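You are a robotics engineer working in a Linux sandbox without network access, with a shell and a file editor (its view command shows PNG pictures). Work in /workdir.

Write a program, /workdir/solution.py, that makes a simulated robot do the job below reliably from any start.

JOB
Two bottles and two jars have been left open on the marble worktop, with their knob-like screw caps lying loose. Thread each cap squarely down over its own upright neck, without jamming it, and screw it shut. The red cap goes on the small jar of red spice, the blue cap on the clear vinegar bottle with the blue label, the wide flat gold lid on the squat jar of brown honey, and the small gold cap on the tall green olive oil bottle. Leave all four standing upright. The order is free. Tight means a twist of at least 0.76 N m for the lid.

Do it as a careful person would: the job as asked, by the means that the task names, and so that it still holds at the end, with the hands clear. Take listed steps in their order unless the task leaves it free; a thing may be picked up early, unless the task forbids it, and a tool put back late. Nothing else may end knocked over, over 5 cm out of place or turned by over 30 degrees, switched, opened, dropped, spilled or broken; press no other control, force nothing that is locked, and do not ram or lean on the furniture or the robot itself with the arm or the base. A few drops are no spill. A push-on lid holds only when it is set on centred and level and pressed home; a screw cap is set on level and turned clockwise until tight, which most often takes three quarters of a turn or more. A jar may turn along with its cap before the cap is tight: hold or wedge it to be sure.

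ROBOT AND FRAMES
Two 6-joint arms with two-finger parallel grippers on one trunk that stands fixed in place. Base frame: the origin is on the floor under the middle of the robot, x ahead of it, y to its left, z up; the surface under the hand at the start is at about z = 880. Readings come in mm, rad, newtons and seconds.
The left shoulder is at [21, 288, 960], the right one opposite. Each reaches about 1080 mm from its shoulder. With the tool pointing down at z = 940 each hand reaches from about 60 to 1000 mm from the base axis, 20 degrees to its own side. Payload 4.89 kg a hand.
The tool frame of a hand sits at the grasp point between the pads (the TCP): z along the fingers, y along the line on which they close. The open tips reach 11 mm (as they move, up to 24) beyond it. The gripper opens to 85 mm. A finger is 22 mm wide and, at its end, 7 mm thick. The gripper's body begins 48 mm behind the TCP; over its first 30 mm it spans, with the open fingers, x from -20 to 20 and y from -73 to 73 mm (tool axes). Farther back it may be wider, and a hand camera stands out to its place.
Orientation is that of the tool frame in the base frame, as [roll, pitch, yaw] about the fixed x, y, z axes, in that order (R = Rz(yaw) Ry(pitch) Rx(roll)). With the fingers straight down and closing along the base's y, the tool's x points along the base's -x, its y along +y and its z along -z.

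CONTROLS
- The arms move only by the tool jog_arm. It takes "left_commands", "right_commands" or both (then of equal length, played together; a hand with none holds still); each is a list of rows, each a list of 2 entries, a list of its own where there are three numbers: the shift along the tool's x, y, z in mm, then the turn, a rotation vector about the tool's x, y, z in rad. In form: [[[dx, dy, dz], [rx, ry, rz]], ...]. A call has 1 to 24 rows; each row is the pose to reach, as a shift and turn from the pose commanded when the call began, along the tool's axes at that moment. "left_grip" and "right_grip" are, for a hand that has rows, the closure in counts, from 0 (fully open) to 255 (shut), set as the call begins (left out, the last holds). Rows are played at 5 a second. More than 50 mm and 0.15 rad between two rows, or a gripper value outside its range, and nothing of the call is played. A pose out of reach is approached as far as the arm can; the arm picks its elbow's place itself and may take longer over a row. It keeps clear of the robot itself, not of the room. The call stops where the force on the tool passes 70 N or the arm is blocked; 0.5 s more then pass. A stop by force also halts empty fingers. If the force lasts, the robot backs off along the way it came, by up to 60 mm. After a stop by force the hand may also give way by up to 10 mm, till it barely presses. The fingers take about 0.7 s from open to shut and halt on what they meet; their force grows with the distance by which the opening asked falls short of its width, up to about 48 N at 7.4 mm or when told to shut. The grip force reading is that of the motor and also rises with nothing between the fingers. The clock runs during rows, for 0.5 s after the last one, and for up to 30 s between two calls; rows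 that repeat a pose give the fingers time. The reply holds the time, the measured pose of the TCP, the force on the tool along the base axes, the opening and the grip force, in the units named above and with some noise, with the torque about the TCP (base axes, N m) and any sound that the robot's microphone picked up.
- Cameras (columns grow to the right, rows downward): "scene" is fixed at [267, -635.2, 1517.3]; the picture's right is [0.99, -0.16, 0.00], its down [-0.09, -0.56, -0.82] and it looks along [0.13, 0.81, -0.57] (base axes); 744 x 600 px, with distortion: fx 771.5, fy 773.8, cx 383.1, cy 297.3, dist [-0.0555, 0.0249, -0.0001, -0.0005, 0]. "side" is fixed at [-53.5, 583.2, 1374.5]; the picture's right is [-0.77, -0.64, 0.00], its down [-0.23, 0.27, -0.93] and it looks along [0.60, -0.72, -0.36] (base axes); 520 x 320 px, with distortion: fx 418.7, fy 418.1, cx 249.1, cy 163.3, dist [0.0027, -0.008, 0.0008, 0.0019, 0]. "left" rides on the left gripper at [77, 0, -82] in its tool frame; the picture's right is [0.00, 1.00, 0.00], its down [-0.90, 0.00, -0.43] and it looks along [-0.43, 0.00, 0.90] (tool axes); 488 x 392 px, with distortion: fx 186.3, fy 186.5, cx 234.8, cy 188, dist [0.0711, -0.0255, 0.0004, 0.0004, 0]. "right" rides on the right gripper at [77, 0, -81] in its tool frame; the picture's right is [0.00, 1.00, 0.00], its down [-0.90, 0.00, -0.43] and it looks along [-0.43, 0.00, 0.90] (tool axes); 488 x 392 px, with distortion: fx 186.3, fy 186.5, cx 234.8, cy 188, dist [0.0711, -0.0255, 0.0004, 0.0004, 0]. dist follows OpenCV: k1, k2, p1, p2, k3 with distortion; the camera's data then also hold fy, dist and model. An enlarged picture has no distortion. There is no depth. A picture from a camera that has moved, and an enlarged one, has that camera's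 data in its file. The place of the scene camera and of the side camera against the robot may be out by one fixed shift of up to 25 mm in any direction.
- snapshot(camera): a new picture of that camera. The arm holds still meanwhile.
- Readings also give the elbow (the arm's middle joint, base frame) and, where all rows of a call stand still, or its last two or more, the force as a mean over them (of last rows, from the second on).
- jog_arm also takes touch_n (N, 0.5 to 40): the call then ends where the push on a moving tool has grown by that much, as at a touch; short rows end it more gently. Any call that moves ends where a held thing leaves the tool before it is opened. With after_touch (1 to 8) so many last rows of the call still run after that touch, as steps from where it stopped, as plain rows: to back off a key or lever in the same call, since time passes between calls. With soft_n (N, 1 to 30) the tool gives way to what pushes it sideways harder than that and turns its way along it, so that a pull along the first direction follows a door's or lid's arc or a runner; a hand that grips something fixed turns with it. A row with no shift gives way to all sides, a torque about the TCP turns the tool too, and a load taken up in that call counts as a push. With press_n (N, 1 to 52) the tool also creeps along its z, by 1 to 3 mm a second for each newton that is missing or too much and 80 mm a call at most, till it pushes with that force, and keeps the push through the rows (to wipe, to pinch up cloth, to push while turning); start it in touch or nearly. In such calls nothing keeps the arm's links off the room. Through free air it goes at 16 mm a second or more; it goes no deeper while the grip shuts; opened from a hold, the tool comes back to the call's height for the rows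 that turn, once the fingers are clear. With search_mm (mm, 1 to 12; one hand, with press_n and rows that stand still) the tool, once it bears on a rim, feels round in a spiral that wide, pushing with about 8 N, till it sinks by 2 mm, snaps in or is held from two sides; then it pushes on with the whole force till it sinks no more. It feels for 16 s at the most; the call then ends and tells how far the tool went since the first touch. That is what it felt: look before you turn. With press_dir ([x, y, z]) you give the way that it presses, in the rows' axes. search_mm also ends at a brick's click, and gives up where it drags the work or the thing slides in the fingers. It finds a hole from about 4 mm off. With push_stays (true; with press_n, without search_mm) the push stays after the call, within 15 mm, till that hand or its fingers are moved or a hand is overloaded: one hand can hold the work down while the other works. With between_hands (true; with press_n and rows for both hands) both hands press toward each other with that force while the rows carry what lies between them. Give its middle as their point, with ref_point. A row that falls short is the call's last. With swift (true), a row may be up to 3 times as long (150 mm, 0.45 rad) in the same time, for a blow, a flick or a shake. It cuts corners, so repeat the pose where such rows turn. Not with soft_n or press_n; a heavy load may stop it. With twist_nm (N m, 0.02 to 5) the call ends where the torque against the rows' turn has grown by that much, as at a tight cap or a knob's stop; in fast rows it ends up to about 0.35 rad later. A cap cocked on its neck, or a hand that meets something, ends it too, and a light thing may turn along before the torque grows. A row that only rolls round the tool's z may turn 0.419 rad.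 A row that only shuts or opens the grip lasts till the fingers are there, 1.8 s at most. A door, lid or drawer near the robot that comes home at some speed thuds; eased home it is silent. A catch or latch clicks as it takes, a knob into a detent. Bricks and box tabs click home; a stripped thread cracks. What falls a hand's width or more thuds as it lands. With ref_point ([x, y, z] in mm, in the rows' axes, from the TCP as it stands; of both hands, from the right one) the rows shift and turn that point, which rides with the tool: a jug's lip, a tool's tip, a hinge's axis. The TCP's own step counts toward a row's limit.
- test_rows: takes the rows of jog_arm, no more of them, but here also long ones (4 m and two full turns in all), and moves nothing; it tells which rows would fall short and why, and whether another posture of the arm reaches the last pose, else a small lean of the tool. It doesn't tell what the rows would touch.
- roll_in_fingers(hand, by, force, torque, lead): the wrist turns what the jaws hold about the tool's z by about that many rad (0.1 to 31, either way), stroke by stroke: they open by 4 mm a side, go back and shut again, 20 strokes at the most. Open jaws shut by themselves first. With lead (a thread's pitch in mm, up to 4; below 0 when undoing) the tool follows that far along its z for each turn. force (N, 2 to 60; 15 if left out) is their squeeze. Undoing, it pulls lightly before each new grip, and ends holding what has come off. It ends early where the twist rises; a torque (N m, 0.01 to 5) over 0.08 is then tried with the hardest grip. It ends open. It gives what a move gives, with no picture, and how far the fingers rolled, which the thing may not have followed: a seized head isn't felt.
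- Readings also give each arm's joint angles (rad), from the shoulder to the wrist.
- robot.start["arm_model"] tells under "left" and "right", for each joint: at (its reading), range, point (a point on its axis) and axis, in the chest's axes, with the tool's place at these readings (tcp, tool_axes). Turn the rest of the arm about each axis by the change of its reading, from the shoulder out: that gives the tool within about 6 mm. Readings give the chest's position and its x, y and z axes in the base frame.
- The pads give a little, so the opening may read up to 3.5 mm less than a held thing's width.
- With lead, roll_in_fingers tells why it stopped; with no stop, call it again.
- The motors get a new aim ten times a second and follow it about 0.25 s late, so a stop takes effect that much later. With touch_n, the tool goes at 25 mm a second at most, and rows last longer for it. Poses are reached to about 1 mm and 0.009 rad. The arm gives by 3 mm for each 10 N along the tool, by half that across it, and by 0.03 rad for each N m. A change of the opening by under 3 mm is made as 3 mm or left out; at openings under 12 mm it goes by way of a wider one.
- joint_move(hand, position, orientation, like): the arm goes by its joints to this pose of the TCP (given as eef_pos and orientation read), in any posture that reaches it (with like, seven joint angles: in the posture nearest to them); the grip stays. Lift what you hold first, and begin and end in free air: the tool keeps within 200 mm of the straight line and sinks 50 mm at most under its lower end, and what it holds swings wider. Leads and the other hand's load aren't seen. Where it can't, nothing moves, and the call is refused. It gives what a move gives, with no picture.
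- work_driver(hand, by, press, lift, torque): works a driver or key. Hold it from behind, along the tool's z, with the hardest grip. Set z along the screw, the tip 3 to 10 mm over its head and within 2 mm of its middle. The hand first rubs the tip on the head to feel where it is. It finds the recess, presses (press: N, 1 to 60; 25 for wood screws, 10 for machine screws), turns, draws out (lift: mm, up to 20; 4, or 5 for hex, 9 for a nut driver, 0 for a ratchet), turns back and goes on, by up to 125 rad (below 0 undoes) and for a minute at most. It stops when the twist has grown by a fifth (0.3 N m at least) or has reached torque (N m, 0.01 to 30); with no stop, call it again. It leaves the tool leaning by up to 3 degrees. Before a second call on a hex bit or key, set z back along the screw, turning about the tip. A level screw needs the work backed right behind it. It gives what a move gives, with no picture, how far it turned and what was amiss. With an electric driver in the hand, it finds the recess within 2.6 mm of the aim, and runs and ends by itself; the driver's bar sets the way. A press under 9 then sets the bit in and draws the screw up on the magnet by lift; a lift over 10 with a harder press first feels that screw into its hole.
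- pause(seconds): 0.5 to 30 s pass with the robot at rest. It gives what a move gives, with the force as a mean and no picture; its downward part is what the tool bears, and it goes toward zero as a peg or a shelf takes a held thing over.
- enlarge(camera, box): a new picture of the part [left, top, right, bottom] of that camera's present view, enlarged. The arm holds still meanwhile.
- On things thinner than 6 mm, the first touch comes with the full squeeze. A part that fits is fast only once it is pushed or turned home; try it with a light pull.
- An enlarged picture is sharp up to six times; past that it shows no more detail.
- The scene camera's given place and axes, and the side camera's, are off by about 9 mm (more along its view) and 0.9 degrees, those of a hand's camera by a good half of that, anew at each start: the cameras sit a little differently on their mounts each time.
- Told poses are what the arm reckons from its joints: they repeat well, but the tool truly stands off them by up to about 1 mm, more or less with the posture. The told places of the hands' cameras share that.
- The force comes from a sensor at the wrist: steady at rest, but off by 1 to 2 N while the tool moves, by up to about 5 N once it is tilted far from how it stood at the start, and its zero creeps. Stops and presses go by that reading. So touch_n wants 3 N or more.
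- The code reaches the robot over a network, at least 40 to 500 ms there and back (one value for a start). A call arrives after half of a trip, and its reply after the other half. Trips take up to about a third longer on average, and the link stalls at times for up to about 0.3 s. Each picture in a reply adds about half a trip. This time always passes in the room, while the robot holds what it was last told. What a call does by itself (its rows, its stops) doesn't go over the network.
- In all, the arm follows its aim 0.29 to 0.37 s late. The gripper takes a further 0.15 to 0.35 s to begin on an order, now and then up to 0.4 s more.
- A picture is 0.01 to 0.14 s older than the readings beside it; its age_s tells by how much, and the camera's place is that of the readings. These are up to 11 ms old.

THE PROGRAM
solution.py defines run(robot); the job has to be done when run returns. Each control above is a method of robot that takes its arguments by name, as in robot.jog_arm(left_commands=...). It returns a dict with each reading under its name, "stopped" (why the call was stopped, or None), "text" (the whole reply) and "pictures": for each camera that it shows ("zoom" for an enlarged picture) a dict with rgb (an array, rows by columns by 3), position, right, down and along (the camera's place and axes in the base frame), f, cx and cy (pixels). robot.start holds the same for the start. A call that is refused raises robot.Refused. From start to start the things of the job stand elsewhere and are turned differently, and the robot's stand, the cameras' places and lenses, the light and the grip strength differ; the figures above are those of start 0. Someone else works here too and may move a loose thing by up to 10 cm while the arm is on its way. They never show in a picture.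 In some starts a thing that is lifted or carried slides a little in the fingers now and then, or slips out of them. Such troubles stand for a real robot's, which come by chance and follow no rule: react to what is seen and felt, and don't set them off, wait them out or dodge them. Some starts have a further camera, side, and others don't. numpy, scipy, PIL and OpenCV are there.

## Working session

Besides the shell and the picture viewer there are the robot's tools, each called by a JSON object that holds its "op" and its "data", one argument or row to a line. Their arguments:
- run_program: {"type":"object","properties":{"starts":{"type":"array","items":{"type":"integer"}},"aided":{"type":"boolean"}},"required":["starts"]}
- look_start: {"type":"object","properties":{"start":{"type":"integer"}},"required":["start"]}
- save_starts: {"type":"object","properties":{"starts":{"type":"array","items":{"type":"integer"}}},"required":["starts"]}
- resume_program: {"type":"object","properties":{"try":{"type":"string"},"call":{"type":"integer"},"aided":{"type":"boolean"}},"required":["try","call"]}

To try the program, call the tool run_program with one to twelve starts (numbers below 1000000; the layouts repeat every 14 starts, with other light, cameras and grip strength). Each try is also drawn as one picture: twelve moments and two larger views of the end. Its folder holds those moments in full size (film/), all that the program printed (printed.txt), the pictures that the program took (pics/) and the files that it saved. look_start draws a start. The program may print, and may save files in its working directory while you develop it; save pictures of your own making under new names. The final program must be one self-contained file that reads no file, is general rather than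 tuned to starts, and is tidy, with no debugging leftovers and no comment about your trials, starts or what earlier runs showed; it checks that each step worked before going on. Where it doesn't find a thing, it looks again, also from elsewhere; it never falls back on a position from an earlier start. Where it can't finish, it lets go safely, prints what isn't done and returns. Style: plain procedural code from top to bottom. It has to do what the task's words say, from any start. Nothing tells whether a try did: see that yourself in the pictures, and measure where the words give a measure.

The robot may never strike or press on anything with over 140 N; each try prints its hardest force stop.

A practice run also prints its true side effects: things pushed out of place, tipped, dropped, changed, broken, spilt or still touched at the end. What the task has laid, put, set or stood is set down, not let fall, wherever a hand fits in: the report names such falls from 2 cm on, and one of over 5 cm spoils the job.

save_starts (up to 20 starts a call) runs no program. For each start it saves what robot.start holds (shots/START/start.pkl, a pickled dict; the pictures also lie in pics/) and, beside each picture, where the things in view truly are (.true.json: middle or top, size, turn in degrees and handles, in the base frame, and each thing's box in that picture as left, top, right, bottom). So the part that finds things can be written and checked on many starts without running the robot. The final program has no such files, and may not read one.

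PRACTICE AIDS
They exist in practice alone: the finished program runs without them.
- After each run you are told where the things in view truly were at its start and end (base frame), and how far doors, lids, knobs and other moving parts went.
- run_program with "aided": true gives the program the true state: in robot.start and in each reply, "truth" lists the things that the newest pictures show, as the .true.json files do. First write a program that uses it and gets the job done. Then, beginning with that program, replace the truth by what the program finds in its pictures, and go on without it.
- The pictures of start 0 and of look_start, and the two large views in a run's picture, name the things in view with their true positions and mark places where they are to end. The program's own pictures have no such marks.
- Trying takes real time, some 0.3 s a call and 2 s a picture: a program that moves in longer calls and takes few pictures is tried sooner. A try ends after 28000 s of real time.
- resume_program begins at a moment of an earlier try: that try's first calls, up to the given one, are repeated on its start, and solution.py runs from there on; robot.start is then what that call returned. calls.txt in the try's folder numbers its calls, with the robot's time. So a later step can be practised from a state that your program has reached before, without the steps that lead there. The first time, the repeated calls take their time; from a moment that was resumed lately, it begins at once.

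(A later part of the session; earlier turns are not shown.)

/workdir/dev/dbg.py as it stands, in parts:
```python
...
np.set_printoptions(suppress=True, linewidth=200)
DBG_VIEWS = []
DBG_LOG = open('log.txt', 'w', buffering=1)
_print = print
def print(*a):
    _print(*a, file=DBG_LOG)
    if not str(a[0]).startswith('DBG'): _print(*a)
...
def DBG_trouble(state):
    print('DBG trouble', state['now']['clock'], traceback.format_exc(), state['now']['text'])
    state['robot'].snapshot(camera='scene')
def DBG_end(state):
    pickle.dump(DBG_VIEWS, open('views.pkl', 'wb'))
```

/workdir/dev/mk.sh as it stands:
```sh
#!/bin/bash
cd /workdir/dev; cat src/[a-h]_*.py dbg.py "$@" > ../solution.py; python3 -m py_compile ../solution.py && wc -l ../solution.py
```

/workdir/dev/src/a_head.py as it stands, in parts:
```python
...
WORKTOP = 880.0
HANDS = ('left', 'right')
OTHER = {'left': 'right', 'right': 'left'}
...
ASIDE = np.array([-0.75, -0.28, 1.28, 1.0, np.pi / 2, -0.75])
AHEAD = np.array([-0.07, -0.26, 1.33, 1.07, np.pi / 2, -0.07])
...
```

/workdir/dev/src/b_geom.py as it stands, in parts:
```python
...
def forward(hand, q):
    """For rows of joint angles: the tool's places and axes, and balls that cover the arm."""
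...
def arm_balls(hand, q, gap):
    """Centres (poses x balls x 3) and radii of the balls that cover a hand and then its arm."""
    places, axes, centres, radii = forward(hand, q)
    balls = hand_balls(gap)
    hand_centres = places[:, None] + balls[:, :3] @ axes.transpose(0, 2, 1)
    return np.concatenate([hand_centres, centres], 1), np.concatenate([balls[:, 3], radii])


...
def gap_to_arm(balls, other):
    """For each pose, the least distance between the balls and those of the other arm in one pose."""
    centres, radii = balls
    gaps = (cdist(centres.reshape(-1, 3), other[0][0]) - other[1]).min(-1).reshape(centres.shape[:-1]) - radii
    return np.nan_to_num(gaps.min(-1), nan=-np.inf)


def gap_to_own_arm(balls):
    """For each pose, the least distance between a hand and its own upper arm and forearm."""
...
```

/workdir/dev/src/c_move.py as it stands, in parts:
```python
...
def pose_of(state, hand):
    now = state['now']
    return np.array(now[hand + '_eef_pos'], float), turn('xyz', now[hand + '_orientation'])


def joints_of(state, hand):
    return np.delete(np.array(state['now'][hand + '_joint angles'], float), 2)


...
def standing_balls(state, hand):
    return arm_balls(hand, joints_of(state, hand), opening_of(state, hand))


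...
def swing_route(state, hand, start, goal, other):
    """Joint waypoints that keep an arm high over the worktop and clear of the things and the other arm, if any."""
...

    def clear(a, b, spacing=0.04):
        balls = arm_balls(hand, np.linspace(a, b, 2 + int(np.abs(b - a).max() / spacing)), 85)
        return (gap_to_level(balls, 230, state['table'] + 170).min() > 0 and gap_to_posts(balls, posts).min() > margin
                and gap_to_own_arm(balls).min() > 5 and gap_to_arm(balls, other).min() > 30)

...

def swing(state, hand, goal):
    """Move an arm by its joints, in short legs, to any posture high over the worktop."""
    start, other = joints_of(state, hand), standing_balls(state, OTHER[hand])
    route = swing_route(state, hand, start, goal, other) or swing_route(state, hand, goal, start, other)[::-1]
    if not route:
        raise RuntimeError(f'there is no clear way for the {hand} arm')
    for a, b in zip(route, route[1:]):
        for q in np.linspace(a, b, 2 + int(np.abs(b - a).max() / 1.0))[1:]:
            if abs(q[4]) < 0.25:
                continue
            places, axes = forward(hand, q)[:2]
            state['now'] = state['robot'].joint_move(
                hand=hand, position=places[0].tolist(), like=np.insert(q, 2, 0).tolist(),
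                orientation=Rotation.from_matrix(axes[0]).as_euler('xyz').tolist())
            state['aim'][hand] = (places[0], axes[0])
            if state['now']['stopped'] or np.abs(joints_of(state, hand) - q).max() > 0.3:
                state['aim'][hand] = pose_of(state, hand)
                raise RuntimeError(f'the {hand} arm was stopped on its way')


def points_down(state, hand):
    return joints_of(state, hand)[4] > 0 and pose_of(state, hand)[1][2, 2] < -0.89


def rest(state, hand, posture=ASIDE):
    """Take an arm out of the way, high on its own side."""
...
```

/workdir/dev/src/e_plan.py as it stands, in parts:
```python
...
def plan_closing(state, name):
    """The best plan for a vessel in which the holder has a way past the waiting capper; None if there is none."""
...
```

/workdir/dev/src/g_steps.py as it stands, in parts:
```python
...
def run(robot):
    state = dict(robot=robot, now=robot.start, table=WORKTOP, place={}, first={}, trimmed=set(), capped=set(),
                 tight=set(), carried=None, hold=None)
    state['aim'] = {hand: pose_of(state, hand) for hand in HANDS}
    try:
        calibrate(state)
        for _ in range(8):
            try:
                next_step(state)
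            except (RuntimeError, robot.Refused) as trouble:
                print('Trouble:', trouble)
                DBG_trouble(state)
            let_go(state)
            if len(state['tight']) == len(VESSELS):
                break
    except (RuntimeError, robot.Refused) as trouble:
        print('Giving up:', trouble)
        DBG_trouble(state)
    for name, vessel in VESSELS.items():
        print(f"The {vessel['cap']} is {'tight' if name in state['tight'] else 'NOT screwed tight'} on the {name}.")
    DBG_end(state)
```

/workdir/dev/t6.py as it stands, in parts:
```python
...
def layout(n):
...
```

```bash
cd /workdir; head -c 7000 runs/013_start1/log.txt; echo; head -60 runs/013_start1/calls.txt | cut -c1-220
```

```text
DBG mount [-0.6413  3.1807 -1.88   -0.0012 -0.0107  0.0037 -0.1026] 2563 0.17059871571996155
DBG mount [  0.1028   1.4923 -10.8627  -0.0088   0.0164  -0.0018   0.5822] 2367 0.19189379496577885
DBG find vinegar bottle 0.75/0.41@518,-357 0.36/0.36@518,-359 0.34/0.39@519,-356 0.29/0.41@518,-357
DBG find spice jar 0.88/0.54@458,-149 0.50/0.21@375,-75 0.35/0.54@458,-149 0.34/0.48@458,-150
DBG find oil bottle 0.75/0.40@529,199 0.70/0.40@529,199 0.56/0.25@528,201 0.54/0.18@469,191
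DBG find honey jar 0.72/0.48@510,-25 0.53/0.48@510,-25 0.48/0.48@510,-25 0.40/0.37@512,-24
DBG find blue cap 0.88/0.79@370,-201 0.23/0.09@599,-450 0.21/0.12@367,-207 0.18/0.23@603,-506
DBG find red cap 0.88/0.86@370,-60 0.31/0.27@371,-58 0.28/0.30@370,-63 0.25/0.16@471,-191
DBG find gold lid 0.87/0.75@379,49 0.48/0.27@371,170 0.48/0.49@380,57 0.40/0.33@383,47
DBG find small gold cap 0.84/0.78@380,169 0.32/0.26@597,-596 0.26/0.09@619,-629 0.21/0.06@358,86
DBG sight left oil bottle [529.2 199.2] [-0.2  0.4] 0.56 0.28
DBG sight left oil bottle [528.8 199.4] [-0.5  0.2] 0.58 0.28
DBG sight left oil bottle [528.9 198.9] [ 0.2 -0.6] 0.57 0.29
DBG trim left [528.96 199.18   0.24   0.18] [0.00064884]
DBG sight right vinegar bottle [ 520.4 -357.4] [ 2.  -0.2] 0.7 0.49
DBG sight right vinegar bottle [ 521.8 -358.3] [ 1.4 -0.9] 0.7 0.49
DBG sight right vinegar bottle [ 520.2 -358.7] [-1.6 -0.3] 0.71 0.48
DBG trim right [ 520.88 -358.09   -0.89   -0.01] [0.01046694]
DBG plan 82.7 vinegar bottle right: 74 az-30 t4 u1 h75 n42 e23 b70
DBG sight right blue cap [ 369.7 -199.7] [-0.4  1. ] 0.51 0.49
DBG 98.8 picked [369.7, -199.3, 906.4] [-3.14, 0.0, 1.23] F [-0.1, 0.2, 0.4] Tz 0.0 gap 31.3 36.6 | F [-0.7, 0.4, 0.8] Tz -0.01 [('lid', [370.0, -200.0, 889.0], 90.0, 0)] []
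Trouble: it found no way there; nothing moved
DBG trouble 108.7 Traceback (most recent call last):
  File "solution.py", line 1113, in run
    next_step(state)
    ~~~~~~~~~^^^^^^^
  File "solution.py", line 1101, in next_step
    return close_vessel(state, plan)
  File "solution.py", line 1080, in close_vessel
    hold_vessel(state, plan)
    ~~~~~~~~~~~^^^^^^^^^^^^^
  File "solution.py", line 925, in hold_vessel
    swing(state, holder, plan['way'][-1])
    ~~~~~^^^^^^^^^^^^^^^^^^^^^^^^^^^^^^^^
  File "solution.py", line 355, in swing
    state['now'] = state['robot'].joint_move(
                   ~~~~~~~~~~~~~~~~~~~~~~~~~^
        hand=hand, position=places[0].tolist(), like=np.insert(q, 2, 0).tolist(),
        ^^^^^^^^^^^^^^^^^^^^^^^^^^^^^^^^^^^^^^^^^^^^^^^^^^^^^^^^^^^^^^^^^^^^^^^^^
        orientation=Rotation.from_matrix(axes[0]).as_euler('xyz').tolist())
        ^^^^^^^^^^^^^^^^^^^^^^^^^^^^^^^^^^^^^^^^^^^^^^^^^^^^^^^^^^^^^^^^^^^
           ~~~~~~~~~~~~^^
Refused: it found no way there; nothing moved
 clock: 108.7
left_eef_pos: [532.3, 249.6, 1406.3]
left_orientation: [-2.459, 0.513, 2.943]
left_force: [-1.5, -0.2, -1.0]
left_wrist_torque: [-0.1, -0.16, 0.08]
left_finger_gap: 85.2
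left_gripper_force: 0.1
left_joint angles: [-0.326, -0.131, 0.0, 1.206, 1.096, 0.742, -0.702]
left_elbow: [10.1, 396.1, 1381.1]
right_eef_pos: [403.0, -309.2, 1316.9]
right_orientation: [3.138, 0.002, 3.14]
right_force: [0.2, 0.2, 0.2]
right_wrist_torque: [-0.04, 0.04, 0.0]
right_finger_gap: 31.3
right_gripper_force: 36.4
right_joint angles: [-0.072, -0.262, 0.0, 1.332, 1.072, 1.567, -0.068]
right_elbow: [-49.0, -405.0, 1371.0]
chest position: [-0.1, 0.0, 960.1]
chest axes: [[1.0, -0.0001, 0.0], [0.0001, 1.0, 0.0], [0.0, 0.0, 1.0]]
DBG find vinegar bottle 0.75/0.40@518,-357 0.46/0.38@518,-357 0.29/0.39@517,-357 0.28/0.40@518,-357
DBG find spice jar 0.88/0.51@458,-149 0.50/0.20@373,-75 0.34/0.51@458,-149 0.31/0.33@458,-152
DBG find oil bottle 0.78/0.42@529,200 0.71/0.42@529,200 0.63/0.42@529,200 0.62/0.19@470,192
DBG find honey jar 0.72/0.46@510,-24 0.57/0.46@510,-24 0.49/0.46@510,-24 0.39/0.39@508,-24
DBG find blue cap 0.87/0.78@369,-203 0.26/0.25@368,-204 0.23/0.08@595,-450 0.18/0.17@604,-506
DBG find red cap 0.88/0.85@369,-60 0.31/0.25@371,-59 0.28/0.17@473,-190 0.28/0.28@369,-61
DBG find gold lid 0.87/0.74@379,49 0.49/0.27@370,170 0.49/0.48@380,56 0.40/0.37@376,54
DBG find small gold cap 0.84/0.78@380,170 0.30/0.23@598,-593 0.21/0.07@629,-618 0.20/0.10@343,92
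DBG plan 141.8 vinegar bottle right: 74 az-30 t4 u1 h75 n42 e23 b70
DBG sight right blue cap [ 369.6 -202.4] [0.1 0.4] 0.54 0.49
DBG 164.7 picked [369.6, -202.4, 906.6] [3.14, 0.0, -1.841] F [0.1, -0.1, 0.5] Tz 0.01 gap 31.3 36.3 | F [-0.6, 0.5, 0.8] Tz -0.01 [('lid', [370.0, -202.0, 889.0], 96.0, 0)] []
Trouble: it found no way there; nothing moved
DBG trouble 173.8 Traceback (most recent call last):
  File "solution.py", line 1113, in run
    next_step(state)
    ~~~~~~~~~^^^^^^^
  File "solution.py", line 1101, in next_step
    return close_vessel(state, plan)
  File "solution.py", line 1080, in close_vessel
    hold_vessel(state, plan)
    ~~~~~~~~~~~^^^^^^^^^^^^^
  File "solution.py", line 925, in hold_vessel
    swing(state, holder, plan['way'][-1])
    ~~~~~^^^^^^^^^^^^^^^^^^^^^^^^^^^^^^^^
  File "solution.py", line 355, in swing
    state['now'] = state['robot'].joint_move(
                   ~~~~~~~~~~~~~~~~~~~~~~~~~^
        hand=hand, position=places[0].tolist(), like=np.insert(q, 2, 0).tolist(),
        ^^^^^^^^^^^^^^^^^^^^^^^^^^^^^^^^^^^^^^^^^^^^^^^^^^^^^^^^^^^^^^^^^^^^^^^^^
        orientation=Rotation.from_matrix(axes[0]).as_euler('xyz').tolist())
        ^^^^^^^^^^^^^^^^^^^^^^^^^^^^^^^^^^^^^^^^^^^^^^^^^^^^^^^^^^^^^^^^^^^
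           ~~~~~~~~~~~~^^
Refused: it found no way there; nothing moved
 clock: 173.8
left_eef_pos: [532.4, 250.6, 1404.4]
left_orientation: [-2.456, 0.511, 2.948]
left_force: [-1.3, -0.3, -1.0]
left_wrist_torque: [-0.12, -0.17, 0.07]
left_finger_gap: 85.2
left_gripper_force: 0.2
left_joint angles: [-0.328, -0.133, 0.0, 1.213, 1.098, 0.74, -0.7]
left_elbow: [8.9, 395.0, 1381.2]
right_eef_pos: [402.9, -310.4, 1316.7]
right_orientation: [3.14, 0.003, -3.136]
right_force: [0.1, 0.2, -0.2]
right_wrist_torque: [-0.04, 0.02, -0.01]
right_finger_gap: 31.3
right_gripper_force: 36.8
right_joint angles: [-0.072, -0.264, 0.0, 1.333, 1.073, 1.569, -0.079]
right_elbow: [-50.1, -405.2, 1370.2]
chest position: [-0.1, 0.0, 960.1]
chest axes: [[1.0, -0.0001, 0.0], [0.0001, 1.0, 0.0], [0.0, 0.0, 1.0]]
DBG find vinegar bottle 0.75/0.41@518,-357 0.36/0.39@517,-357 0.34/0.39@517,-356 0.33/0.35@519,-359
DBG find spice jar 0.88/0.52@458,-148 0.50/0.19@374,-74 0.34/0.52@458,-148 0.31/0.32@459,-153
DBG find oil bottle 0.77/0.44@529,199 0.74/0.44@529,199 0.58/0.18@469,191 0.57/0.28@529,200
DBG find honey jar 0.72/0.46@510,-24 0.57/0.46@510,-24 0.49/0.46@510,-24 0.38/0.39@508
1 1.8 s jog_arm
2 1.8 s enlarge
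3 1.9 s enlarge
4 4.5 s jog_arm
5 4.5 s enlarge
6 4.6 s enlarge
7 6.8 s jog_arm
8 6.8 s enlarge
9 6.9 s enlarge
10 10.4 s jog_arm
11 10.5 s enlarge
12 10.6 s enlarge
13 14.2 s jog_arm
14 14.2 s enlarge
15 14.3 s enlarge
16 17.9 s jog_arm
17 17.9 s enlarge
18 18.0 s enlarge
19 21.2 s jog_arm
20 21.2 s enlarge
21 21.3 s enlarge
22 30.8 s jog_arm
23 31.9 s jog_arm
24 31.9 s enlarge
25 32.0 s enlarge
26 34.0 s jog_arm
27 34.1 s enlarge
28 34.1 s enlarge
29 36.1 s jog_arm
30 36.2 s enlarge
31 36.2 s enlarge
32 39.9 s jog_arm
33 44.9 s jog_arm
34 46.0 s jog_arm
35 46.0 s enlarge
36 50.5 s jog_arm
37 51.6 s jog_arm
38 51.7 s enlarge
39 56.5 s jog_arm
40 57.6 s jog_arm
41 58.8 s jog_arm
42 59.9 s jog_arm
43 60.0 s enlarge
44 65.0 s jog_arm
45 65.9 s jog_arm
46 70.9 s jog_arm
47 72.2 s jog_arm
48 73.3 s jog_arm
49 73.3 s enlarge
50 78.2 s jog_arm
51 78.3 s enlarge
52 82.7 s jog_arm
53 82.8 s enlarge
54 88.1 s jog_arm
55 89.4 s jog_arm
56 90.5 s jog_arm
57 91.6 s jog_arm
58 91.7 s enlarge
59 93.5 s jog_arm
60 96.8 s jog_arm
```

```bash
cd /workdir; grep -E "picked|sight right blue" runs/013_start1/log.txt | cut -c1-230; cd dev; cat > t9.py <<'E'
exec(open('t6.py').read().split("if __name__")[0])
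st=layout(1); P=plan_closing(st,'vinegar bottle')
r=swing_route(st,'left',ASIDE,P['way'][-1],arm_balls('right',P['wait'],85))
print(np.array(r))
for a,b in zip(r,r[1:]):
    Q=np.linspace(a,b,13)
    for q,p in zip(Q,forward('left',Q)[0]): print(q,p)
E
python3 t9.py; cat mot0.py | tail -25
```

```text
DBG sight right blue cap [ 369.7 -199.7] [-0.4  1. ] 0.51 0.49
DBG 98.8 picked [369.7, -199.3, 906.4] [-3.14, 0.0, 1.23] F [-0.1, 0.2, 0.4] Tz 0.0 gap 31.3 36.6 | F [-0.7, 0.4, 0.8] Tz -0.01 [('lid', [370.0, -200.0, 889.0], 90.0, 0)] []
DBG sight right blue cap [ 369.6 -202.4] [0.1 0.4] 0.54 0.49
DBG 164.7 picked [369.6, -202.4, 906.6] [3.14, 0.0, -1.841] F [0.1, -0.1, 0.5] Tz 0.01 gap 31.3 36.3 | F [-0.6, 0.5, 0.8] Tz -0.01 [('lid', [370.0, -202.0, 889.0], 96.0, 0)] []
DBG sight right blue cap [ 369.3 -201.9] [0.5 0.6] 0.54 0.49
DBG 228.1 picked [369.3, -201.7, 906.9] [-3.14, 0.003, -1.838] F [0.3, -0.6, 0.6] Tz 0.01 gap 31.3 36.5 | F [-0.1, -0.5, 1.1] Tz 0.0 [('lid', [369.0, -202.0, 889.0], 100.0, 0)] []
DBG sight right blue cap [ 369.5 -201.2] [0.3 0.4] 0.53 0.49
DBG 291.5 picked [369.6, -201.1, 906.6] [3.14, 0.0, -1.834] F [0.7, -0.6, 0.1] Tz 0.01 gap 30.8 36.3 | F [0.1, -0.1, 0.7] Tz -0.01 [('lid', [370.0, -201.0, 889.0], 101.0, 0)] []
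DBG sight right blue cap [ 369.3 -201.2] [0.2 0.5] 0.54 0.49
DBG 357.3 picked [370.0, -201.3, 906.6] [3.141, -0.002, -1.834] F [0.7, 0.1, 0.7] Tz 0.01 gap 30.8 37.0 | F [-0.1, -0.2, 0.3] Tz -0.01 [('lid', [370.0, -201.0, 889.0], 101.0, 0)] []
DBG sight right blue cap [ 370.  -201.2] [-0.   0.4] 0.53 0.49
DBG 421.4 picked [370.0, -201.0, 907.0] [3.14, 0.0, -1.84] F [0.6, 0.3, 0.6] Tz 0.01 gap 30.8 36.6 | F [-0.4, 0.0, 0.4] Tz -0.02 [('lid', [370.0, -201.0, 889.0], 101.0, 0)] []
DBG sight right blue cap [ 369.7 -200.8] [0.3 0.5] 0.54 0.49
DBG 486.8 picked [369.4, -200.6, 906.9] [3.14, -0.003, -1.839] F [0.8, 0.3, 1.3] Tz 0.0 gap 30.8 36.8 | F [-0.3, 0.0, 0.3] Tz -0.03 [('lid', [369.0, -200.0, 889.0], 101.0, 0)] []
DBG sight right blue cap [ 369.2 -200.8] [0.1 0.5] 0.54 0.49
DBG 552.2 picked [369.6, -200.5, 907.0] [3.14, 0.004, -1.835] F [0.8, 0.3, 0.7] Tz 0.0 gap 30.8 36.9 | F [0.0, 0.2, 0.9] Tz -0.01 [('lid', [369.0, -201.0, 889.0], 101.0, 0)] []
[[-0.75 -0.28  1.28  1.    1.57 -0.75]
 [ 0.86  0.49  1.25 -0.03 -1.51  0.  ]
 [ 1.08  0.61  1.05  0.01 -2.12  0.04]]
[-0.75 -0.28  1.28  1.    1.57 -0.75] [ 379.92  534.9  1338.25]
[-0.62 -0.22  1.28  0.91  1.31 -0.69] [ 430.54  442.87 1320.  ]
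[-0.48 -0.15  1.28  0.83  1.06 -0.62] [ 463.68  345.85 1319.  ]
[-0.35 -0.09  1.27  0.74  0.8  -0.56] [ 484.27  252.16 1331.13]
[-0.21 -0.02  1.27  0.66  0.54 -0.5 ] [ 498.37  166.22 1350.11]
[-0.08  0.04  1.27  0.57  0.29 -0.44] [ 510.95   88.8  1368.5 ]
[ 0.05  0.1   1.27  0.48  0.03 -0.37] [ 524.29   18.25 1378.99]
[ 0.19  0.17  1.26  0.4  -0.22 -0.31] [ 537.5   -47.7  1375.61]
[ 0.32  0.23  1.26  0.31 -0.48 -0.25] [ 547.06 -110.29 1354.67]
[ 0.46  0.3   1.26  0.23 -0.74 -0.19] [ 548.28 -168.74 1315.45]
[ 0.59  0.36  1.26  0.14 -0.99 -0.12] [ 537.02 -220.11 1260.31]
[ 0.72  0.42  1.25  0.05 -1.25 -0.06] [ 511.14 -260.26 1194.29]
[ 0.86  0.49  1.25 -0.03 -1.51  0.  ] [ 471.21 -285.24 1124.37]
[ 0.86  0.49  1.25 -0.03 -1.51  0.  ] [ 471.21 -285.24 1124.37]
[ 0.88  0.5   1.23 -0.03 -1.56  0.  ] [ 471.78 -289.41 1126.76]
[ 0.9   0.51  1.22 -0.02 -1.61  0.01] [ 471.91 -293.29 1129.25]
[ 0.91  0.52  1.2  -0.02 -1.66  0.01] [ 471.6  -296.88 1131.82]
[ 0.93  0.53  1.18 -0.02 -1.71  0.02] [ 470.83 -300.19 1134.46]
[ 0.95  0.54  1.17 -0.01 -1.76  0.02] [ 469.6  -303.19 1137.13]
[ 0.97  0.55  1.15 -0.01 -1.82  0.02] [ 467.9  -305.9  1139.83]
[ 0.99  0.56  1.13 -0.01 -1.87  0.03] [ 465.74 -308.31 1142.54]
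[ 1.    0.57  1.12 -0.   -1.92  0.03] [ 463.1  -310.41 1145.23]
[ 1.02  0.58  1.1  -0.   -1.97  0.03] [ 459.98 -312.2  1147.88]
[ 1.04  0.59  1.08  0.   -2.02  0.04] [ 456.38 -313.68 1150.49]
[ 1.06  0.6   1.07  0.01 -2.07  0.04] [ 452.31 -314.85 1153.02]
[ 1.08  0.61  1.05  0.01 -2.12  0.04] [ 447.75 -315.71 1155.46]
    if r['stopped']: print('STOP',r['stopped'][:150] if 'as much as was asked' not in r['stopped'] else 'touch')
    return r
def cnt(g): return int(round(255*(1-g/85)))
def show(tag,h):
    r=S.r; print(tag, r['clock'], r[h+'_eef_pos'], r[h+'_orientation'], 'F',r[h+'_force'],'T',r[h+'_wrist_torque'],'gap',r[h+'_finger_gap'],r[h+'_gripper_force'], '| holder F', r[other(h)+'_force'], 'T', r[other(h)+'_wrist_torque'], r[other(h)+'_finger_gap'],
      [l for l in r['text'].split('\n') if not l.startswith(('left_','right_','chest','clock','left joints','right joints'))])
def jplan(h, goal, posts, margin=12):
    oc,orr=balls_of(other(h),joints(S.r,other(h)),S.r[other(h)+'_finger_gap']); gap=S.r[h+'_finger_gap']
    def free(a,b):
        q=np.linspace(a,b,2+int(np.abs(b-a).max()/0.03)); c,r=balls_of(h,q,gap)
        if room_clear(c,r,posts).min()<margin: return False
        return (cdist(c.reshape(-1,3),oc[0])-np.tile(r,len(q))[:,None]-orr).min()>margin+10
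    q0=joints(S.r,h); rng=np.random.default_rng(0)
    if free(q0,goal): return [q0,goal]
    for i in range(3000):
        m=(q0+goal)/2+rng.normal(size=6)*0.5*(1+i/500)*np.array([.5,.5,.7,1,1,1])
        if np.all((m>Q_LOW)&(m<Q_HIGH)) and free(m,m) and free(q0,m) and free(m,goal): return [q0,m,goal]
    raise Exception('no path')
def jmove(h, goal, posts):
    path=jplan(h,goal,posts)
    for a,b in zip(path,path[1:]):
        for q in np.linspace(a,b,2+int(np.abs(b-a).max()/0.8))[1:]:
            p,R,_,_=forward(h,q); t=S.r['clock']
            r=note(S.robot.joint_move(hand=h,position=p[0].tolist(),orientation=Rot.from_matrix(R[0]).as_euler('xyz').tolist(),like=np.insert(q,2,0).tolist()))
            print('jm',round(r['clock']-t,1),(joints(r,h)-q).round(3),r['stopped'])
```

```bash
cd /workdir/dev; cat > e9.py <<'E'

def jm(state,hand,q):
    places, axes = forward(hand, q)[:2]; q0=joints_of(state,hand)
    b=arm_balls(hand,np.linspace(q0,q,20),85); g=gap_to_arm(b,standing_balls(state,OTHER[hand])); t=state['now']['clock']
    z=forward(hand,np.linspace(q0,q,20))[0][:,2]
    try:
        state['now'] = state['robot'].joint_move(hand=hand, position=places[0].tolist(), like=np.insert(q, 2, 0).tolist(), orientation=Rotation.from_matrix(axes[0]).as_euler('xyz').tolist())
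        res='ok %.1f'%(state['now']['clock']-t)
        state['aim'][hand] = (places[0], axes[0])
    except state['robot'].Refused as e: res=str(e)
    print(q0.round(2),q.round(2),'gap min %.0f end %.0f own %.0f sink %.0f'%(g.min(),g[-1],gap_to_own_arm(b).min(),min(z[0],z[-1])-z.min()),res)
    return res.startswith('ok')
def run(robot):
    state = dict(robot=robot, now=robot.start, table=WORKTOP, place={}, capped=set())
    state['aim'] = {hand: pose_of(state, hand) for hand in HANDS}
    rest(state,'left'); rest(state,'right',AHEAD)
    r=np.array([[-0.75,-0.28,1.28,1.,1.57,-0.75],[0.86,0.49,1.25,-0.03,-1.51,0.],[1.08,0.61,1.05,0.01,-2.12,0.04]])
    for t in (0.25,0.75,1): jm(state,'left',r[0]+(r[1]-r[0])*t)
    jm(state,'left',r[2])
    for d in (0.05,0.1,0.15,0.2,0.25,0.3):
        q=r[2]+[d,0,0,0,0,0]
        if gap_to_arm(arm_balls('left',q,85),standing_balls(state,'right'))[0]<8: break
        jm(state,'left',q)
    jm(state,'left',r[1])
    for t in (0.75,0.6,0.4,0.25,0): jm(state,'left',r[0]+(r[1]-r[0])*t)
    jm(state,'left',np.array([-0.326,-0.131,1.206,1.096,0.742,-0.702]))
    a=np.array([-0.326,-0.131,1.206,1.096,0.742,-0.702]); d=a-r[0]
    jm(state,'left',a+2*d)
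    jm(state,'left',a+1.5*d)
    jm(state,'left',a+2*d)
E
./mk.sh e9.py; grep -n "jog_arm\|joint_move" ../runs/013_start1/calls.txt | sed -n 34,46p
```

```text
1185 ../solution.py
61:61 98.8 s jog_arm
62:62 100.1 s jog_arm
63:63 105.1 s jog_arm
64:64 106.8 s jog_arm
65:65 108.7 s joint_move
67:67 110.7 s joint_move
68:68 113.3 s jog_arm
69:69 118.2 s jog_arm
70:70 120.5 s jog_arm
71:71 125.2 s jog_arm
72:72 126.5 s jog_arm
73:73 127.9 s jog_arm
74:74 132.8 s jog_arm
```

{"op": "run_program", "data": {
  "starts": [1],
  "aided": true
}}

```text
start 1: the program ran to its end; ended at 34 s after 20 calls; force stops 0; side effects: none; picture: runs/014_start1/film.png
truly, at the start (base frame, mm): spice jar middle [459.0, -149.0, 930.0], turned 146.0 degrees; honey jar middle [511.0, -24.0, 928.0], turned 99.0 degrees; bottle of white vinegar middle [521.0, -358.0, 996.0], turned -21.0 degrees; olive oil bottle middle [529.0, 199.0, 1024.0], turned -112.0 degrees; lid middle [380.0, 170.0, 890.0], turned 90.0 degrees; lid middle [380.0, 50.0, 887.0], turned 90.0 degrees; lid middle [370.0, -200.0, 889.0], turned 90.0 degrees; lid middle [370.0, -60.0, 889.0], turned 90.0 degrees
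truly, at the end (base frame, mm): spice jar middle [459.0, -149.0, 930.0], turned 146.0 degrees; honey jar middle [511.0, -24.0, 928.0], turned 99.0 degrees; bottle of white vinegar middle [521.0, -358.0, 996.0], turned -21.0 degrees; olive oil bottle middle [529.0, 199.0, 1024.0], turned -112.0 degrees; lid middle [370.0, -200.0, 889.0], turned 90.0 degrees
truly, parts that move: salt mill top turns from 0 (shut) to 360 (open) degrees: 0 at the start, 0 to 0 on the way, 0 at the end; pepper mill top turns from 0 (shut) to 360 (open) degrees: 0 at the start, 0 to 0 on the way, 0 at the end
[-0.75 -0.28  1.28  1.    1.57 -0.75] [-0.35 -0.09  1.27  0.74  0.8  -0.56] gap min 373 end 408 own 95 sink 13 ok 1.7
[-0.35 -0.09  1.27  0.74  0.8  -0.56] [ 0.46  0.3   1.26  0.23 -0.74 -0.19] gap min 105 end 105 own 162 sink 0 ok 2.7
[ 0.46  0.3   1.26  0.23 -0.74 -0.18] [ 0.86  0.49  1.25 -0.03 -1.51  0.  ] gap min 66 end 74 own 132 sink 0 ok 1.8
[ 0.86  0.49  1.26 -0.02 -1.51  0.  ] [ 1.08  0.61  1.05  0.01 -2.12  0.04] gap min 46 end 47 own 66 sink 0 ok 1.6
[ 1.08  0.61  1.05  0.01 -2.12  0.04] [ 1.13  0.61  1.05  0.01 -2.12  0.04] gap min 47 end 68 own 66 sink 0 ok 1.0
[ 1.13  0.61  1.05  0.01 -2.13  0.04] [ 1.18  0.61  1.05  0.01 -2.12  0.04] gap min 66 end 66 own 65 sink 0 ok 1.0
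[ 1.18  0.61  1.05  0.01 -2.12  0.04] [ 1.23  0.61  1.05  0.01 -2.12  0.04] gap min 38 end 38 own 66 sink 0 ok 0.9
[ 1.23  0.61  1.05  0.01 -2.12  0.04] [ 1.28  0.61  1.05  0.01 -2.12  0.04] gap min 11 end 11 own 65 sink 0 ok 1.0
[ 1.28  0.61  1.05  0.01 -2.13  0.04] [ 0.86  0.49  1.25 -0.03 -1.51  0.  ] gap min 11 end 74 own 65 sink 0 ok 1.6
[ 0.86  0.49  1.25 -0.03 -1.51  0.  ] [ 0.46  0.3   1.26  0.23 -0.74 -0.19] gap min 66 end 105 own 132 sink 0 ok 1.8
[ 0.46  0.3   1.26  0.23 -0.74 -0.19] [ 0.22  0.18  1.26  0.38 -0.28 -0.3 ] gap min 105 end 180 own 189 sink 0 ok 1.5
[ 0.22  0.18  1.27  0.39 -0.28 -0.3 ] [-0.11  0.03  1.27  0.59  0.34 -0.45] gap min 180 end 333 own 195 sink 0 ok 1.6
[-0.11  0.03  1.27  0.58  0.34 -0.46] [-0.35 -0.09  1.27  0.74  0.8  -0.56] gap min 334 end 408 own 162 sink 0 ok 1.4
[-0.35 -0.09  1.27  0.74  0.8  -0.56] [-0.75 -0.28  1.28  1.    1.57 -0.75] gap min 373 end 373 own 95 sink 14 ok 1.8
[-0.75 -0.28  1.28  1.    1.56 -0.75] [-0.33 -0.13  1.21  1.1   0.74 -0.7 ] gap min 373 end 397 own 96 sink 0 ok 1.8
[-0.32 -0.13  1.2   1.09  0.74 -0.7 ] [ 0.52  0.17  1.06  1.29 -0.91 -0.61] gap min 147 end 147 own 177 sink 0 ok 2.8
[ 0.52  0.16  1.06  1.29 -0.91 -0.61] [ 0.31  0.09  1.09  1.24 -0.5  -0.63] gap min 148 end 177 own 180 sink 0 ok 1.4
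[ 0.31  0.09  1.1   1.24 -0.5  -0.63] [ 0.52  0.17  1.06  1.29 -0.91 -0.61] gap min 147 end 147 own 180 sink 0 ok 1.4
```

```bash
cd /workdir/dev; cat > t9.py <<'E'
exec(open('t6.py').read().split("if __name__")[0])
V=pickle.load(open('../runs/013_start1/views.pkl','rb'))
v=[v for v in V if v['clock']<100][-1]
st=layout(1); st['place']=v['place']; st['table']=v['table']; P=plan_closing(st,'vinegar bottle')
r=swing_route(st,'left',ASIDE,P['way'][-1],arm_balls('right',P['wait'],31))
print(np.array(r))
for a,b in zip(r,r[1:]):
    Q=np.linspace(a, b, 2 + int(np.abs(b - a).max() / 1.0))
    for q,p in zip(Q,forward('left',Q)[0]): print(q,p)
E
python3 t9.py
```

```text
[[-0.75 -0.28  1.28  1.    1.57 -0.75]
 [-0.33 -0.13  1.21  1.09  0.73 -0.71]
 [ 0.82  0.57  1.01  0.02 -1.96  0.07]
 [ 1.08  0.61  1.05  0.01 -2.12  0.04]]
[-0.75 -0.28  1.28  1.    1.57 -0.75] [ 379.92  534.9  1338.25]
[-0.33 -0.13  1.21  1.09  0.73 -0.71] [ 533.    251.28 1405.1 ]
[-0.33 -0.13  1.21  1.09  0.73 -0.71] [ 533.    251.28 1405.1 ]
[ 0.05  0.1   1.15  0.74 -0.16 -0.45] [ 560.6    20.4  1493.34]
[ 0.44  0.33  1.08  0.38 -1.06 -0.19] [ 640.48 -129.95 1445.79]
[ 0.82  0.57  1.01  0.02 -1.96  0.07] [ 603.95 -228.91 1219.19]
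[ 0.82  0.57  1.01  0.02 -1.96  0.07] [ 603.95 -228.91 1219.19]
[ 1.08  0.61  1.05  0.01 -2.12  0.04] [ 447.63 -315.79 1155.7 ]
```

```bash
cd /workdir/dev; python3 - <<'E'
s=open('e9.py').read()
i=s.index("    r=np.array([[-0.75")
s=s[:i]+'''    a=np.array([-0.33,-0.13,1.21,1.09,0.73,-0.71]); b=np.array([0.82,0.57,1.01,0.02,-1.96,0.07])
    jm(state,'left',a)
    for t in (0.667,0.6,0.5,0.4,0.667,0.8,1,0.667,0.5,0.4,0.15,0,0.667,0):
        jm(state,'left',a+(b-a)*t); print('   ',t,state['now']['left_eef_pos'],state['now']['left_elbow'])
    robot.snapshot(camera='scene')
'''
open('e9.py','w').write(s)
E
./mk.sh e9.py
```

```text
1176 ../solution.py
```

{"op": "run_program", "data": {
  "starts": [1],
  "aided": true
}}

```text
start 1: the program ran to its end; ended at 21 s after 18 calls; force stops 0; side effects: none; picture: runs/015_start1/film.png
truly, at the start (base frame, mm): spice jar middle [459.0, -149.0, 930.0], turned 146.0 degrees; honey jar middle [511.0, -24.0, 928.0], turned 99.0 degrees; bottle of white vinegar middle [521.0, -358.0, 996.0], turned -21.0 degrees; olive oil bottle middle [529.0, 199.0, 1024.0], turned -112.0 degrees; lid middle [380.0, 170.0, 890.0], turned 90.0 degrees; lid middle [380.0, 50.0, 887.0], turned 90.0 degrees; lid middle [370.0, -200.0, 889.0], turned 90.0 degrees; lid middle [370.0, -60.0, 889.0], turned 90.0 degrees
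truly, at the end (base frame, mm): spice jar middle [459.0, -149.0, 930.0], turned 146.0 degrees; honey jar middle [511.0, -24.0, 928.0], turned 99.0 degrees; bottle of white vinegar middle [521.0, -358.0, 996.0], turned -21.0 degrees; olive oil bottle middle [529.0, 199.0, 1024.0], turned -112.0 degrees; lid middle [370.0, -200.0, 889.0], turned 90.0 degrees
truly, parts that move: garlic press lever turns from 0 (shut) to 140 (open) degrees: -0 at the start, -0 to -0 on the way, -0 at the end; salt mill top turns from 0 (shut) to 360 (open) degrees: 0 at the start, 0 to 0 on the way, 0 at the end
] gap min 176 end 176 own 170 sink 0 it found no way there; nothing moved
    0.667 [532.3, 249.8, 1405.8] [9.8, 394.9, 1381.0]
[-0.33 -0.13  1.21  1.09  0.74 -0.7 ] [ 0.36  0.29  1.09  0.45 -0.88 -0.24] gap min 194 end 194 own 177 sink 0 it found no way there; nothing moved
    0.6 [532.3, 249.8, 1405.8] [9.8, 394.9, 1381.0]
[-0.33 -0.13  1.21  1.09  0.74 -0.7 ] [ 0.24  0.22  1.11  0.56 -0.62 -0.32] gap min 228 end 228 own 177 sink 0 it found no way there; nothing moved
    0.5 [532.3, 249.8, 1405.8] [9.8, 394.9, 1381.0]
[-0.33 -0.13  1.21  1.09  0.74 -0.7 ] [ 0.13  0.15  1.13  0.66 -0.35 -0.4 ] gap min 256 end 256 own 177 sink 0 it found no way there; nothing moved
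    0.4 [532.3, 249.8, 1405.8] [9.8, 394.9, 1381.0]
[-0.33 -0.13  1.21  1.09  0.74 -0.7 ] [ 0.44  0.34  1.08  0.38 -1.06 -0.19] gap min 176 end 176 own 170 sink 0 it found no way there; nothing moved
    0.667 [532.3, 249.8, 1405.8] [9.8, 394.9, 1381.0]
[-0.33 -0.13  1.21  1.09  0.74 -0.7 ] [ 0.59  0.43  1.05  0.23 -1.42 -0.09] gap min 138 end 138 own 143 sink 0 ok 3.6
    0.8 [651.9, -180.6, 1363.4] [203.0, 315.9, 1345.9]
[ 0.59  0.43  1.05  0.24 -1.42 -0.09] [ 0.82  0.57  1.01  0.02 -1.96  0.07] gap min 66 end 66 own 82 sink 0 ok 1.5
    1 [606.7, -227.8, 1217.2] [211.0, 248.0, 1318.1]
[ 0.82  0.57  1.01  0.02 -1.96  0.07] [ 0.44  0.34  1.08  0.38 -1.06 -0.19] gap min 67 end 176 own 83 sink 0 ok 1.9
    0.667 [642.3, -129.8, 1443.8] [184.0, 354.1, 1361.0]
[ 0.44  0.34  1.08  0.38 -1.07 -0.19] [ 0.24  0.22  1.11  0.56 -0.62 -0.32] gap min 176 end 228 own 170 sink 0 ok 1.4
    0.5 [603.2, -57.7, 1497.8] [147.9, 391.3, 1374.8]
[ 0.25  0.22  1.11  0.56 -0.62 -0.32] [ 0.13  0.15  1.13  0.66 -0.35 -0.4 ] gap min 228 end 256 own 195 sink 0 ok 1.3
    0.4 [576.4, -12.0, 1502.0] [122.0, 405.0, 1380.1]
[ 0.13  0.15  1.13  0.66 -0.35 -0.39] [-0.16 -0.03  1.18  0.93  0.33 -0.59] gap min 256 end 367 own 200 sink 0 ok 1.6
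    0.15 [539.7, 128.9, 1444.7] [49.8, 411.1, 1385.1]
[-0.16 -0.03  1.18  0.93  0.33 -0.59] [-0.33 -0.13  1.21  1.09  0.73 -0.71] gap min 368 end 398 own 178 sink 0 ok 1.4
    0 [533.1, 250.0, 1406.1] [10.1, 395.2, 1380.8]
[-0.33 -0.13  1.21  1.09  0.72 -0.72] [ 0.44  0.34  1.08  0.38 -1.06 -0.19] gap min 176 end 176 own 170 sink 0 it found no way there; nothing moved
    0.667 [533.1, 250.0, 1406.1] [10.1, 395.2, 1380.8]
[-0.33 -0.13  1.21  1.09  0.72 -0.72] [-0.33 -0.13  1.21  1.09  0.73 -0.71] gap min 398 end 398 own 178 sink 0 ok 1.0
    0 [533.0, 249.7, 1406.0] [9.9, 396.1, 1380.9]
```

```bash
cd /workdir/dev; python3 - <<'E'
s=open('src/c_move.py').read()
i=s.index('def swing(');j=s.index('def points_down')
s=s[:i]+'''def legs_of(route):
    """Waypoints close together along a route; a wrist that bends over does so in one short leg."""
    waypoints = []
    for a, b in zip(route, route[1:]):
        cuts = [0, 1]
        if a[4] * b[4] < 0:
            cuts = sorted(cuts + [(bend - a[4]) / (b[4] - a[4]) for bend in (-0.29, 0.29)])
        for low, high in zip(cuts, cuts[1:]):
            shares = np.linspace(low, high, 2 + int(np.abs(b - a).max() * (high - low) / 0.7))[1:]
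            waypoints += [a + (b - a) * share for share in shares]
    return [q for q in waypoints if abs(q[4]) > 0.28]


def swing(state, hand, goal):
    """Move an arm by its joints to any posture high over the worktop."""
    start, other = joints_of(state, hand), standing_balls(state, OTHER[hand])
    route = swing_route(state, hand, start, goal, other) or swing_route(state, hand, goal, start, other)[::-1]
    if not route:
        raise RuntimeError(f'there is no clear way for the {hand} arm')
    for q in legs_of(route):
        print('DBG leg', hand, joints_of(state, hand).round(2), q.round(2))
        places, axes = forward(hand, q)[:2]
        state['now'] = state['robot'].joint_move(
            hand=hand, position=places[0].tolist(), like=np.insert(q, 2, 0).tolist(),
            orientation=Rotation.from_matrix(axes[0]).as_euler('xyz').tolist())
        state['aim'][hand] = (places[0], axes[0])
        if state['now']['stopped'] or np.abs(joints_of(state, hand) - q).max() > 0.3:
            state['aim'][hand] = pose_of(state, hand)
            raise RuntimeError(f'the {hand} arm was stopped on its way')


'''+s[j:]
s=s.replace("""    def clear(a, b, spacing=0.04):
""","""    def clear(a, b, spacing=0.04):
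        if a[4] * b[4] < 0 and abs(b[4] - a[4]) < 0.7 * np.abs(b - a).max():
            return False
""")
open('src/c_move.py','w').write(s)
s=open('src/g_steps.py').read()
s=s.replace("for _ in range(8):","for _ in range(DBG_TRIES):")
open('src/g_steps.py','w').write(s)
s=open('dbg.py').read()
s=s.replace("DBG_VIEWS = []","DBG_VIEWS = []\nDBG_TRIES = 5")
s=s.replace("    state['robot'].snapshot(camera='scene')\n","    state['robot'].snapshot(camera='scene')\n    state['troubles'] = state.get('troubles', 0) + 1\n    if state['troubles'] >= 2:\n        DBG_end(state); raise ValueError('stop')\n")
open('dbg.py','w').write(s)
E
./mk.sh
```

```text
1172 ../solution.py
```

{"op": "run_program", "data": {
  "starts": [1],
  "aided": true
}}

```text
start 1: the program crashed; ended at 369 s after 200 calls; force stops 0; side effects: spice/cap is still touched; picture: runs/016_start1/film.png
truly, at the start (base frame, mm): spice jar middle [459.0, -149.0, 930.0], turned 146.0 degrees; honey jar middle [511.0, -24.0, 928.0], turned 99.0 degrees; bottle of white vinegar middle [521.0, -358.0, 996.0], turned -21.0 degrees; olive oil bottle middle [529.0, 199.0, 1024.0], turned -112.0 degrees; lid middle [380.0, 170.0, 890.0], turned 90.0 degrees; lid middle [380.0, 50.0, 887.0], turned 90.0 degrees; lid middle [370.0, -200.0, 889.0], turned 90.0 degrees; lid middle [370.0, -60.0, 889.0], turned 90.0 degrees
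truly, at the end (base frame, mm): spice jar middle [459.0, -149.0, 930.0], turned 146.0 degrees; honey jar middle [511.0, -24.0, 928.0], turned 99.0 degrees; bottle of white vinegar middle [521.0, -358.0, 996.0], turned -22.0 degrees; olive oil bottle middle [529.0, 199.0, 1024.0], turned -112.0 degrees; lid middle [404.0, 310.0, 1308.0], turned 78.0 degrees; lid middle [380.0, 50.0, 887.0], turned 90.0 degrees; egg middle [630.0, -291.0, 904.0], turned 77.0 degrees; lid middle [521.0, -358.0, 1107.0], turned -83.0 degrees; egg middle [629.0, -346.0, 904.0], turned 77.0 degrees; egg dish middle [665.0, -310.0, 894.0], turned 90.0 degrees; lid middle [380.0, 170.0, 890.0], turned 90.0 degrees; egg middle [696.0, -292.0, 904.0], turned 80.0 degrees; egg middle [696.0, -345.0, 904.0], turned 78.0 degrees; granite pestle middle [570.0, -485.0, 898.0], turned 90.0 degrees; glass scraps bowl middle [660.0, 155.0, 913.0], turned 90.0 degrees; granite mortar middle [657.0, -485.0, 913.0], turned 90.0 degrees
truly, parts that move: dial turns from 0 (shut) to 355 (open) degrees: 0 at the start, 0 to 0 on the way, 0 at the end; salt mill top turns from 0 (shut) to 360 (open) degrees: 0 at the start, 0 to 0 on the way, 0 at the end; pepper mill top turns from 0 (shut) to 360 (open) degrees: 0 at the start, 0 to 0 on the way, 0 at the end; garlic press lever turns from 0 (shut) to 140 (open) degrees: -0 at the start, -0 to -0 on the way, -0 at the end
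Trouble: there is no clear way for the left hand
Trouble: there is no clear way for the left hand
Traceback (most recent call last):
  File "solution.py", line 1126, in run
    next_step(state)
    ~~~~~~~~~^^^^^^^
  File "solution.py", line 1114, in next_step
    return close_vessel(state, plan)
  File "solution.py", line 1093, in close_vessel
    hold_vessel(state, plan)
    ~~~~~~~~~~~^^^^^^^^^^^^^
  File "solution.py", line 945, in hold_vessel
    if sight(state, plan['capper'], name) > 6:
       ~~~~~^^^^^^^^^^^^^^^^^^^^^^^^^^^^^
  File "solution.py", line 831, in sight
    travel(state, hand, place, axes)
    ~~~~~~^^^^^^^^^^^^^^^^^^^^^^^^^^
  File "solution.py", line 318, in travel
    raise RuntimeError(f'there is no clear way for the {hand} hand')
RuntimeError: there is no clear way for the left hand

During handling of the above exception, another exception occurred:

Traceback (most recent call last):
  File "solution.py", line 1129, in run
    DBG_trouble(state)
    ~~~~~~~~~~~^^^^^^^
  File "solution.py", line 1170, in DBG_trouble
    DBG_end(state); raise ValueError('stop')
                    ^^^^^^^^^^^^^^^^^^^^^^^^
ValueError: stop
```

```bash
cd /workdir; grep -v -E "DBG (find|leg)|^left_|^right_|^chest|^  |^ clock" runs/016_start1/log.txt | cut -c1-330
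```

```text
DBG mount [-0.5954  2.7467 -1.9917 -0.002  -0.0107  0.0037 -0.1273] 2566 0.17094527096145384
DBG mount [  0.0968   1.806  -10.8012  -0.0082   0.0164  -0.002    0.5978] 2382 0.20079246670366047
DBG sight left oil bottle [529.8 199.3] [0.4 0. ] 0.56 0.28
DBG sight left oil bottle [528.3 199.5] [-1.5  0.2] 0.58 0.27
DBG sight left oil bottle [529.1 198.6] [ 0.9 -1. ] 0.55 0.27
DBG trim left [529.   199.14   0.69   0.26] [0.06793152]
DBG sight right vinegar bottle [ 520.4 -356.8] [1.8 0.8] 0.7 0.49
DBG sight right vinegar bottle [ 521.7 -358.3] [ 1.3 -1.5] 0.7 0.49
DBG sight right vinegar bottle [ 520.2 -358.6] [-1.5 -0.3] 0.71 0.48
DBG trim right [ 520.85 -357.86   -1.01   -0.07] [0.05784689]
DBG plan 83.8 vinegar bottle right: 74 az-30 t4 u1 h75 n42 e23 b70
DBG sight right blue cap [ 369.6 -199.9] [-0.3  0.7] 0.51 0.49
DBG 99.5 picked [369.8, -200.1, 906.8] [-3.136, -0.004, 1.231] F [0.0, 0.1, 0.3] Tz 0.0 gap 31.3 36.6 | F [-0.3, 0.2, 0.6] Tz 0.01 [('lid', [370.0, -200.0, 889.0], 90.0, 0)] []
DBG sight right vinegar bottle [ 520.8 -357.9] [-0. -0.] 0.7 0.48
DBG 144.9 held [514.9, -354.6, 955.6] [3.079, -1.501, -0.461] F [-4.1, 0.7, -2.1] Tz 0.15 gap 64.4 36.8 | F [0.1, -0.3, -0.5] Tz 0.0 [] []
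DBG sight right vinegar bottle [ 520.9 -358.1] [ 0.1 -0.2] 0.69 0.47
DBG 156.9 pressed 11.6 [521.0, -358.2, 1128.2] [3.136, 0.001, 2.908] F [-1.0, 1.2, 5.6] Tz -0.04 gap 31.3 37.0 | F [-2.9, -0.8, -2.1] Tz 0.22 [('lid', [521.0, -358.0, 1111.0], -171.0, 0)] []
DBG 165.7 regrip 12.1 [520.7, -358.2, 1127.7] [-3.14, 0.0, -1.828] F [0.2, 0.0, 3.7] Tz 0.01 gap 31.6 36.2 | F [-1.2, -1.7, -2.2] Tz 0.16 [('lid', [521.0, -358.0, 1110.0], -171.0, 0)] []
DBG 170.4 stroke 2.80 13.9 [521.2, -357.5, 1125.9] [-3.14, 0.005, 1.656] F [-1.0, 0.4, 4.4] Tz 0.04 gap 31.6 36.8 | F [-2.8, -0.8, -2.5] Tz 0.14 [('lid', [521.0, -358.0, 1109.0], 30.0, 0)] []
DBG 182.8 regrip 13.9 [520.7, -358.6, 1125.9] [-3.14, -0.004, -1.831] F [-0.4, -0.4, 4.9] Tz 0.0 gap 31.3 37.0 | F [-3.7, -0.4, -2.3] Tz 0.19 [('lid', [521.0, -358.0, 1109.0], 30.0, 0)] []
DBG 186.1 stroke 4.48 14.7 [520.7, -357.5, 1125.1] [3.128, 0.0, 2.778] F [-0.6, 0.5, 0.2] Tz -0.22 gap 31.3 36.9 | F [-3.2, -1.3, -2.4] Tz 0.42 [('lid', [522.0, -358.0, 1108.0], -66.0, 0)] ['stopped in row 14 (right hand): the torque grew by the amount asked; the commanded pose is now the measured one']
DBG 197.8 tighten 0.0 [521.1, -357.9, 1125.1] [-3.14, -0.003, -1.997] F [0.2, -0.9, 0.2] Tz 0.33 gap 31.6 36.8 | F [-2.9, 1.1, -2.2] Tz -0.09 [('lid', [521.0, -358.0, 1108.0], -77.0, 0)] []
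DBG 201.7 tighten 0.0 [521.1, -358.4, 1125.0] [3.14, -0.004, -2.112] F [-0.1, -0.4, 0.0] Tz 0.21 gap 31.6 36.7 | F [-3.1, 0.6, -2.3] Tz -0.01 [('lid', [521.0, -358.0, 1108.0], -83.0, 0)] ['stopped in row 15 (right hand): the torque grew by the amount asked; the commanded pose is now the measured one']
DBG 209.0 top 2.7 [521.1, -358.3, 1140.0] [3.142, -0.003, -2.115] F [-0.1, -0.5, 7.5] Tz 0.01 gap 0.0 27.5 | F [-4.1, 0.5, -2.3] Tz 0.19 [('lid', [521.0, -358.0, 1107.0], -83.0, 0)] []
DBG plan 240.5 spice jar left: 67 az10 t8 u1 h56 n42 e25 b11
DBG sight left red cap [370.1 -60.1] [0.9 0.2] 0.58 0.49
DBG 257.6 picked [369.8, -60.0, 906.3] [-3.142, 0.0, -2.995] F [0.0, 0.4, 0.7] Tz 0.01 gap 38.8 36.9 | F [0.3, 0.0, -0.2] Tz -0.01 [('lid', [370.0, -60.0, 889.0], 90.0, 0)] []
Trouble: there is no clear way for the left hand
DBG trouble 282.6 Traceback (most recent call last):
RuntimeError: there is no clear way for the left hand
right joints allow a turn about the tool's z of: [2.967, -2.967]
DBG plan 327.7 spice jar left: 67 az10 t8 u1 h56 n42 e25 b11
DBG sight left red cap [370.4 -60. ] [1.  0.1] 0.59 0.49
DBG 344.2 picked [370.1, -60.1, 906.5] [3.138, -0.002, -2.992] F [-0.1, 0.3, 1.4] Tz 0.01 gap 38.4 36.7 | F [0.9, -0.2, 0.6] Tz 0.0 [('lid', [370.0, -60.0, 889.0], 87.0, 0)] []
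Trouble: there is no clear way for the left hand
DBG trouble 369.2 Traceback (most recent call last):
RuntimeError: there is no clear way for the left hand
right joints allow a turn about the tool's z of: [2.967, -2.967]
```

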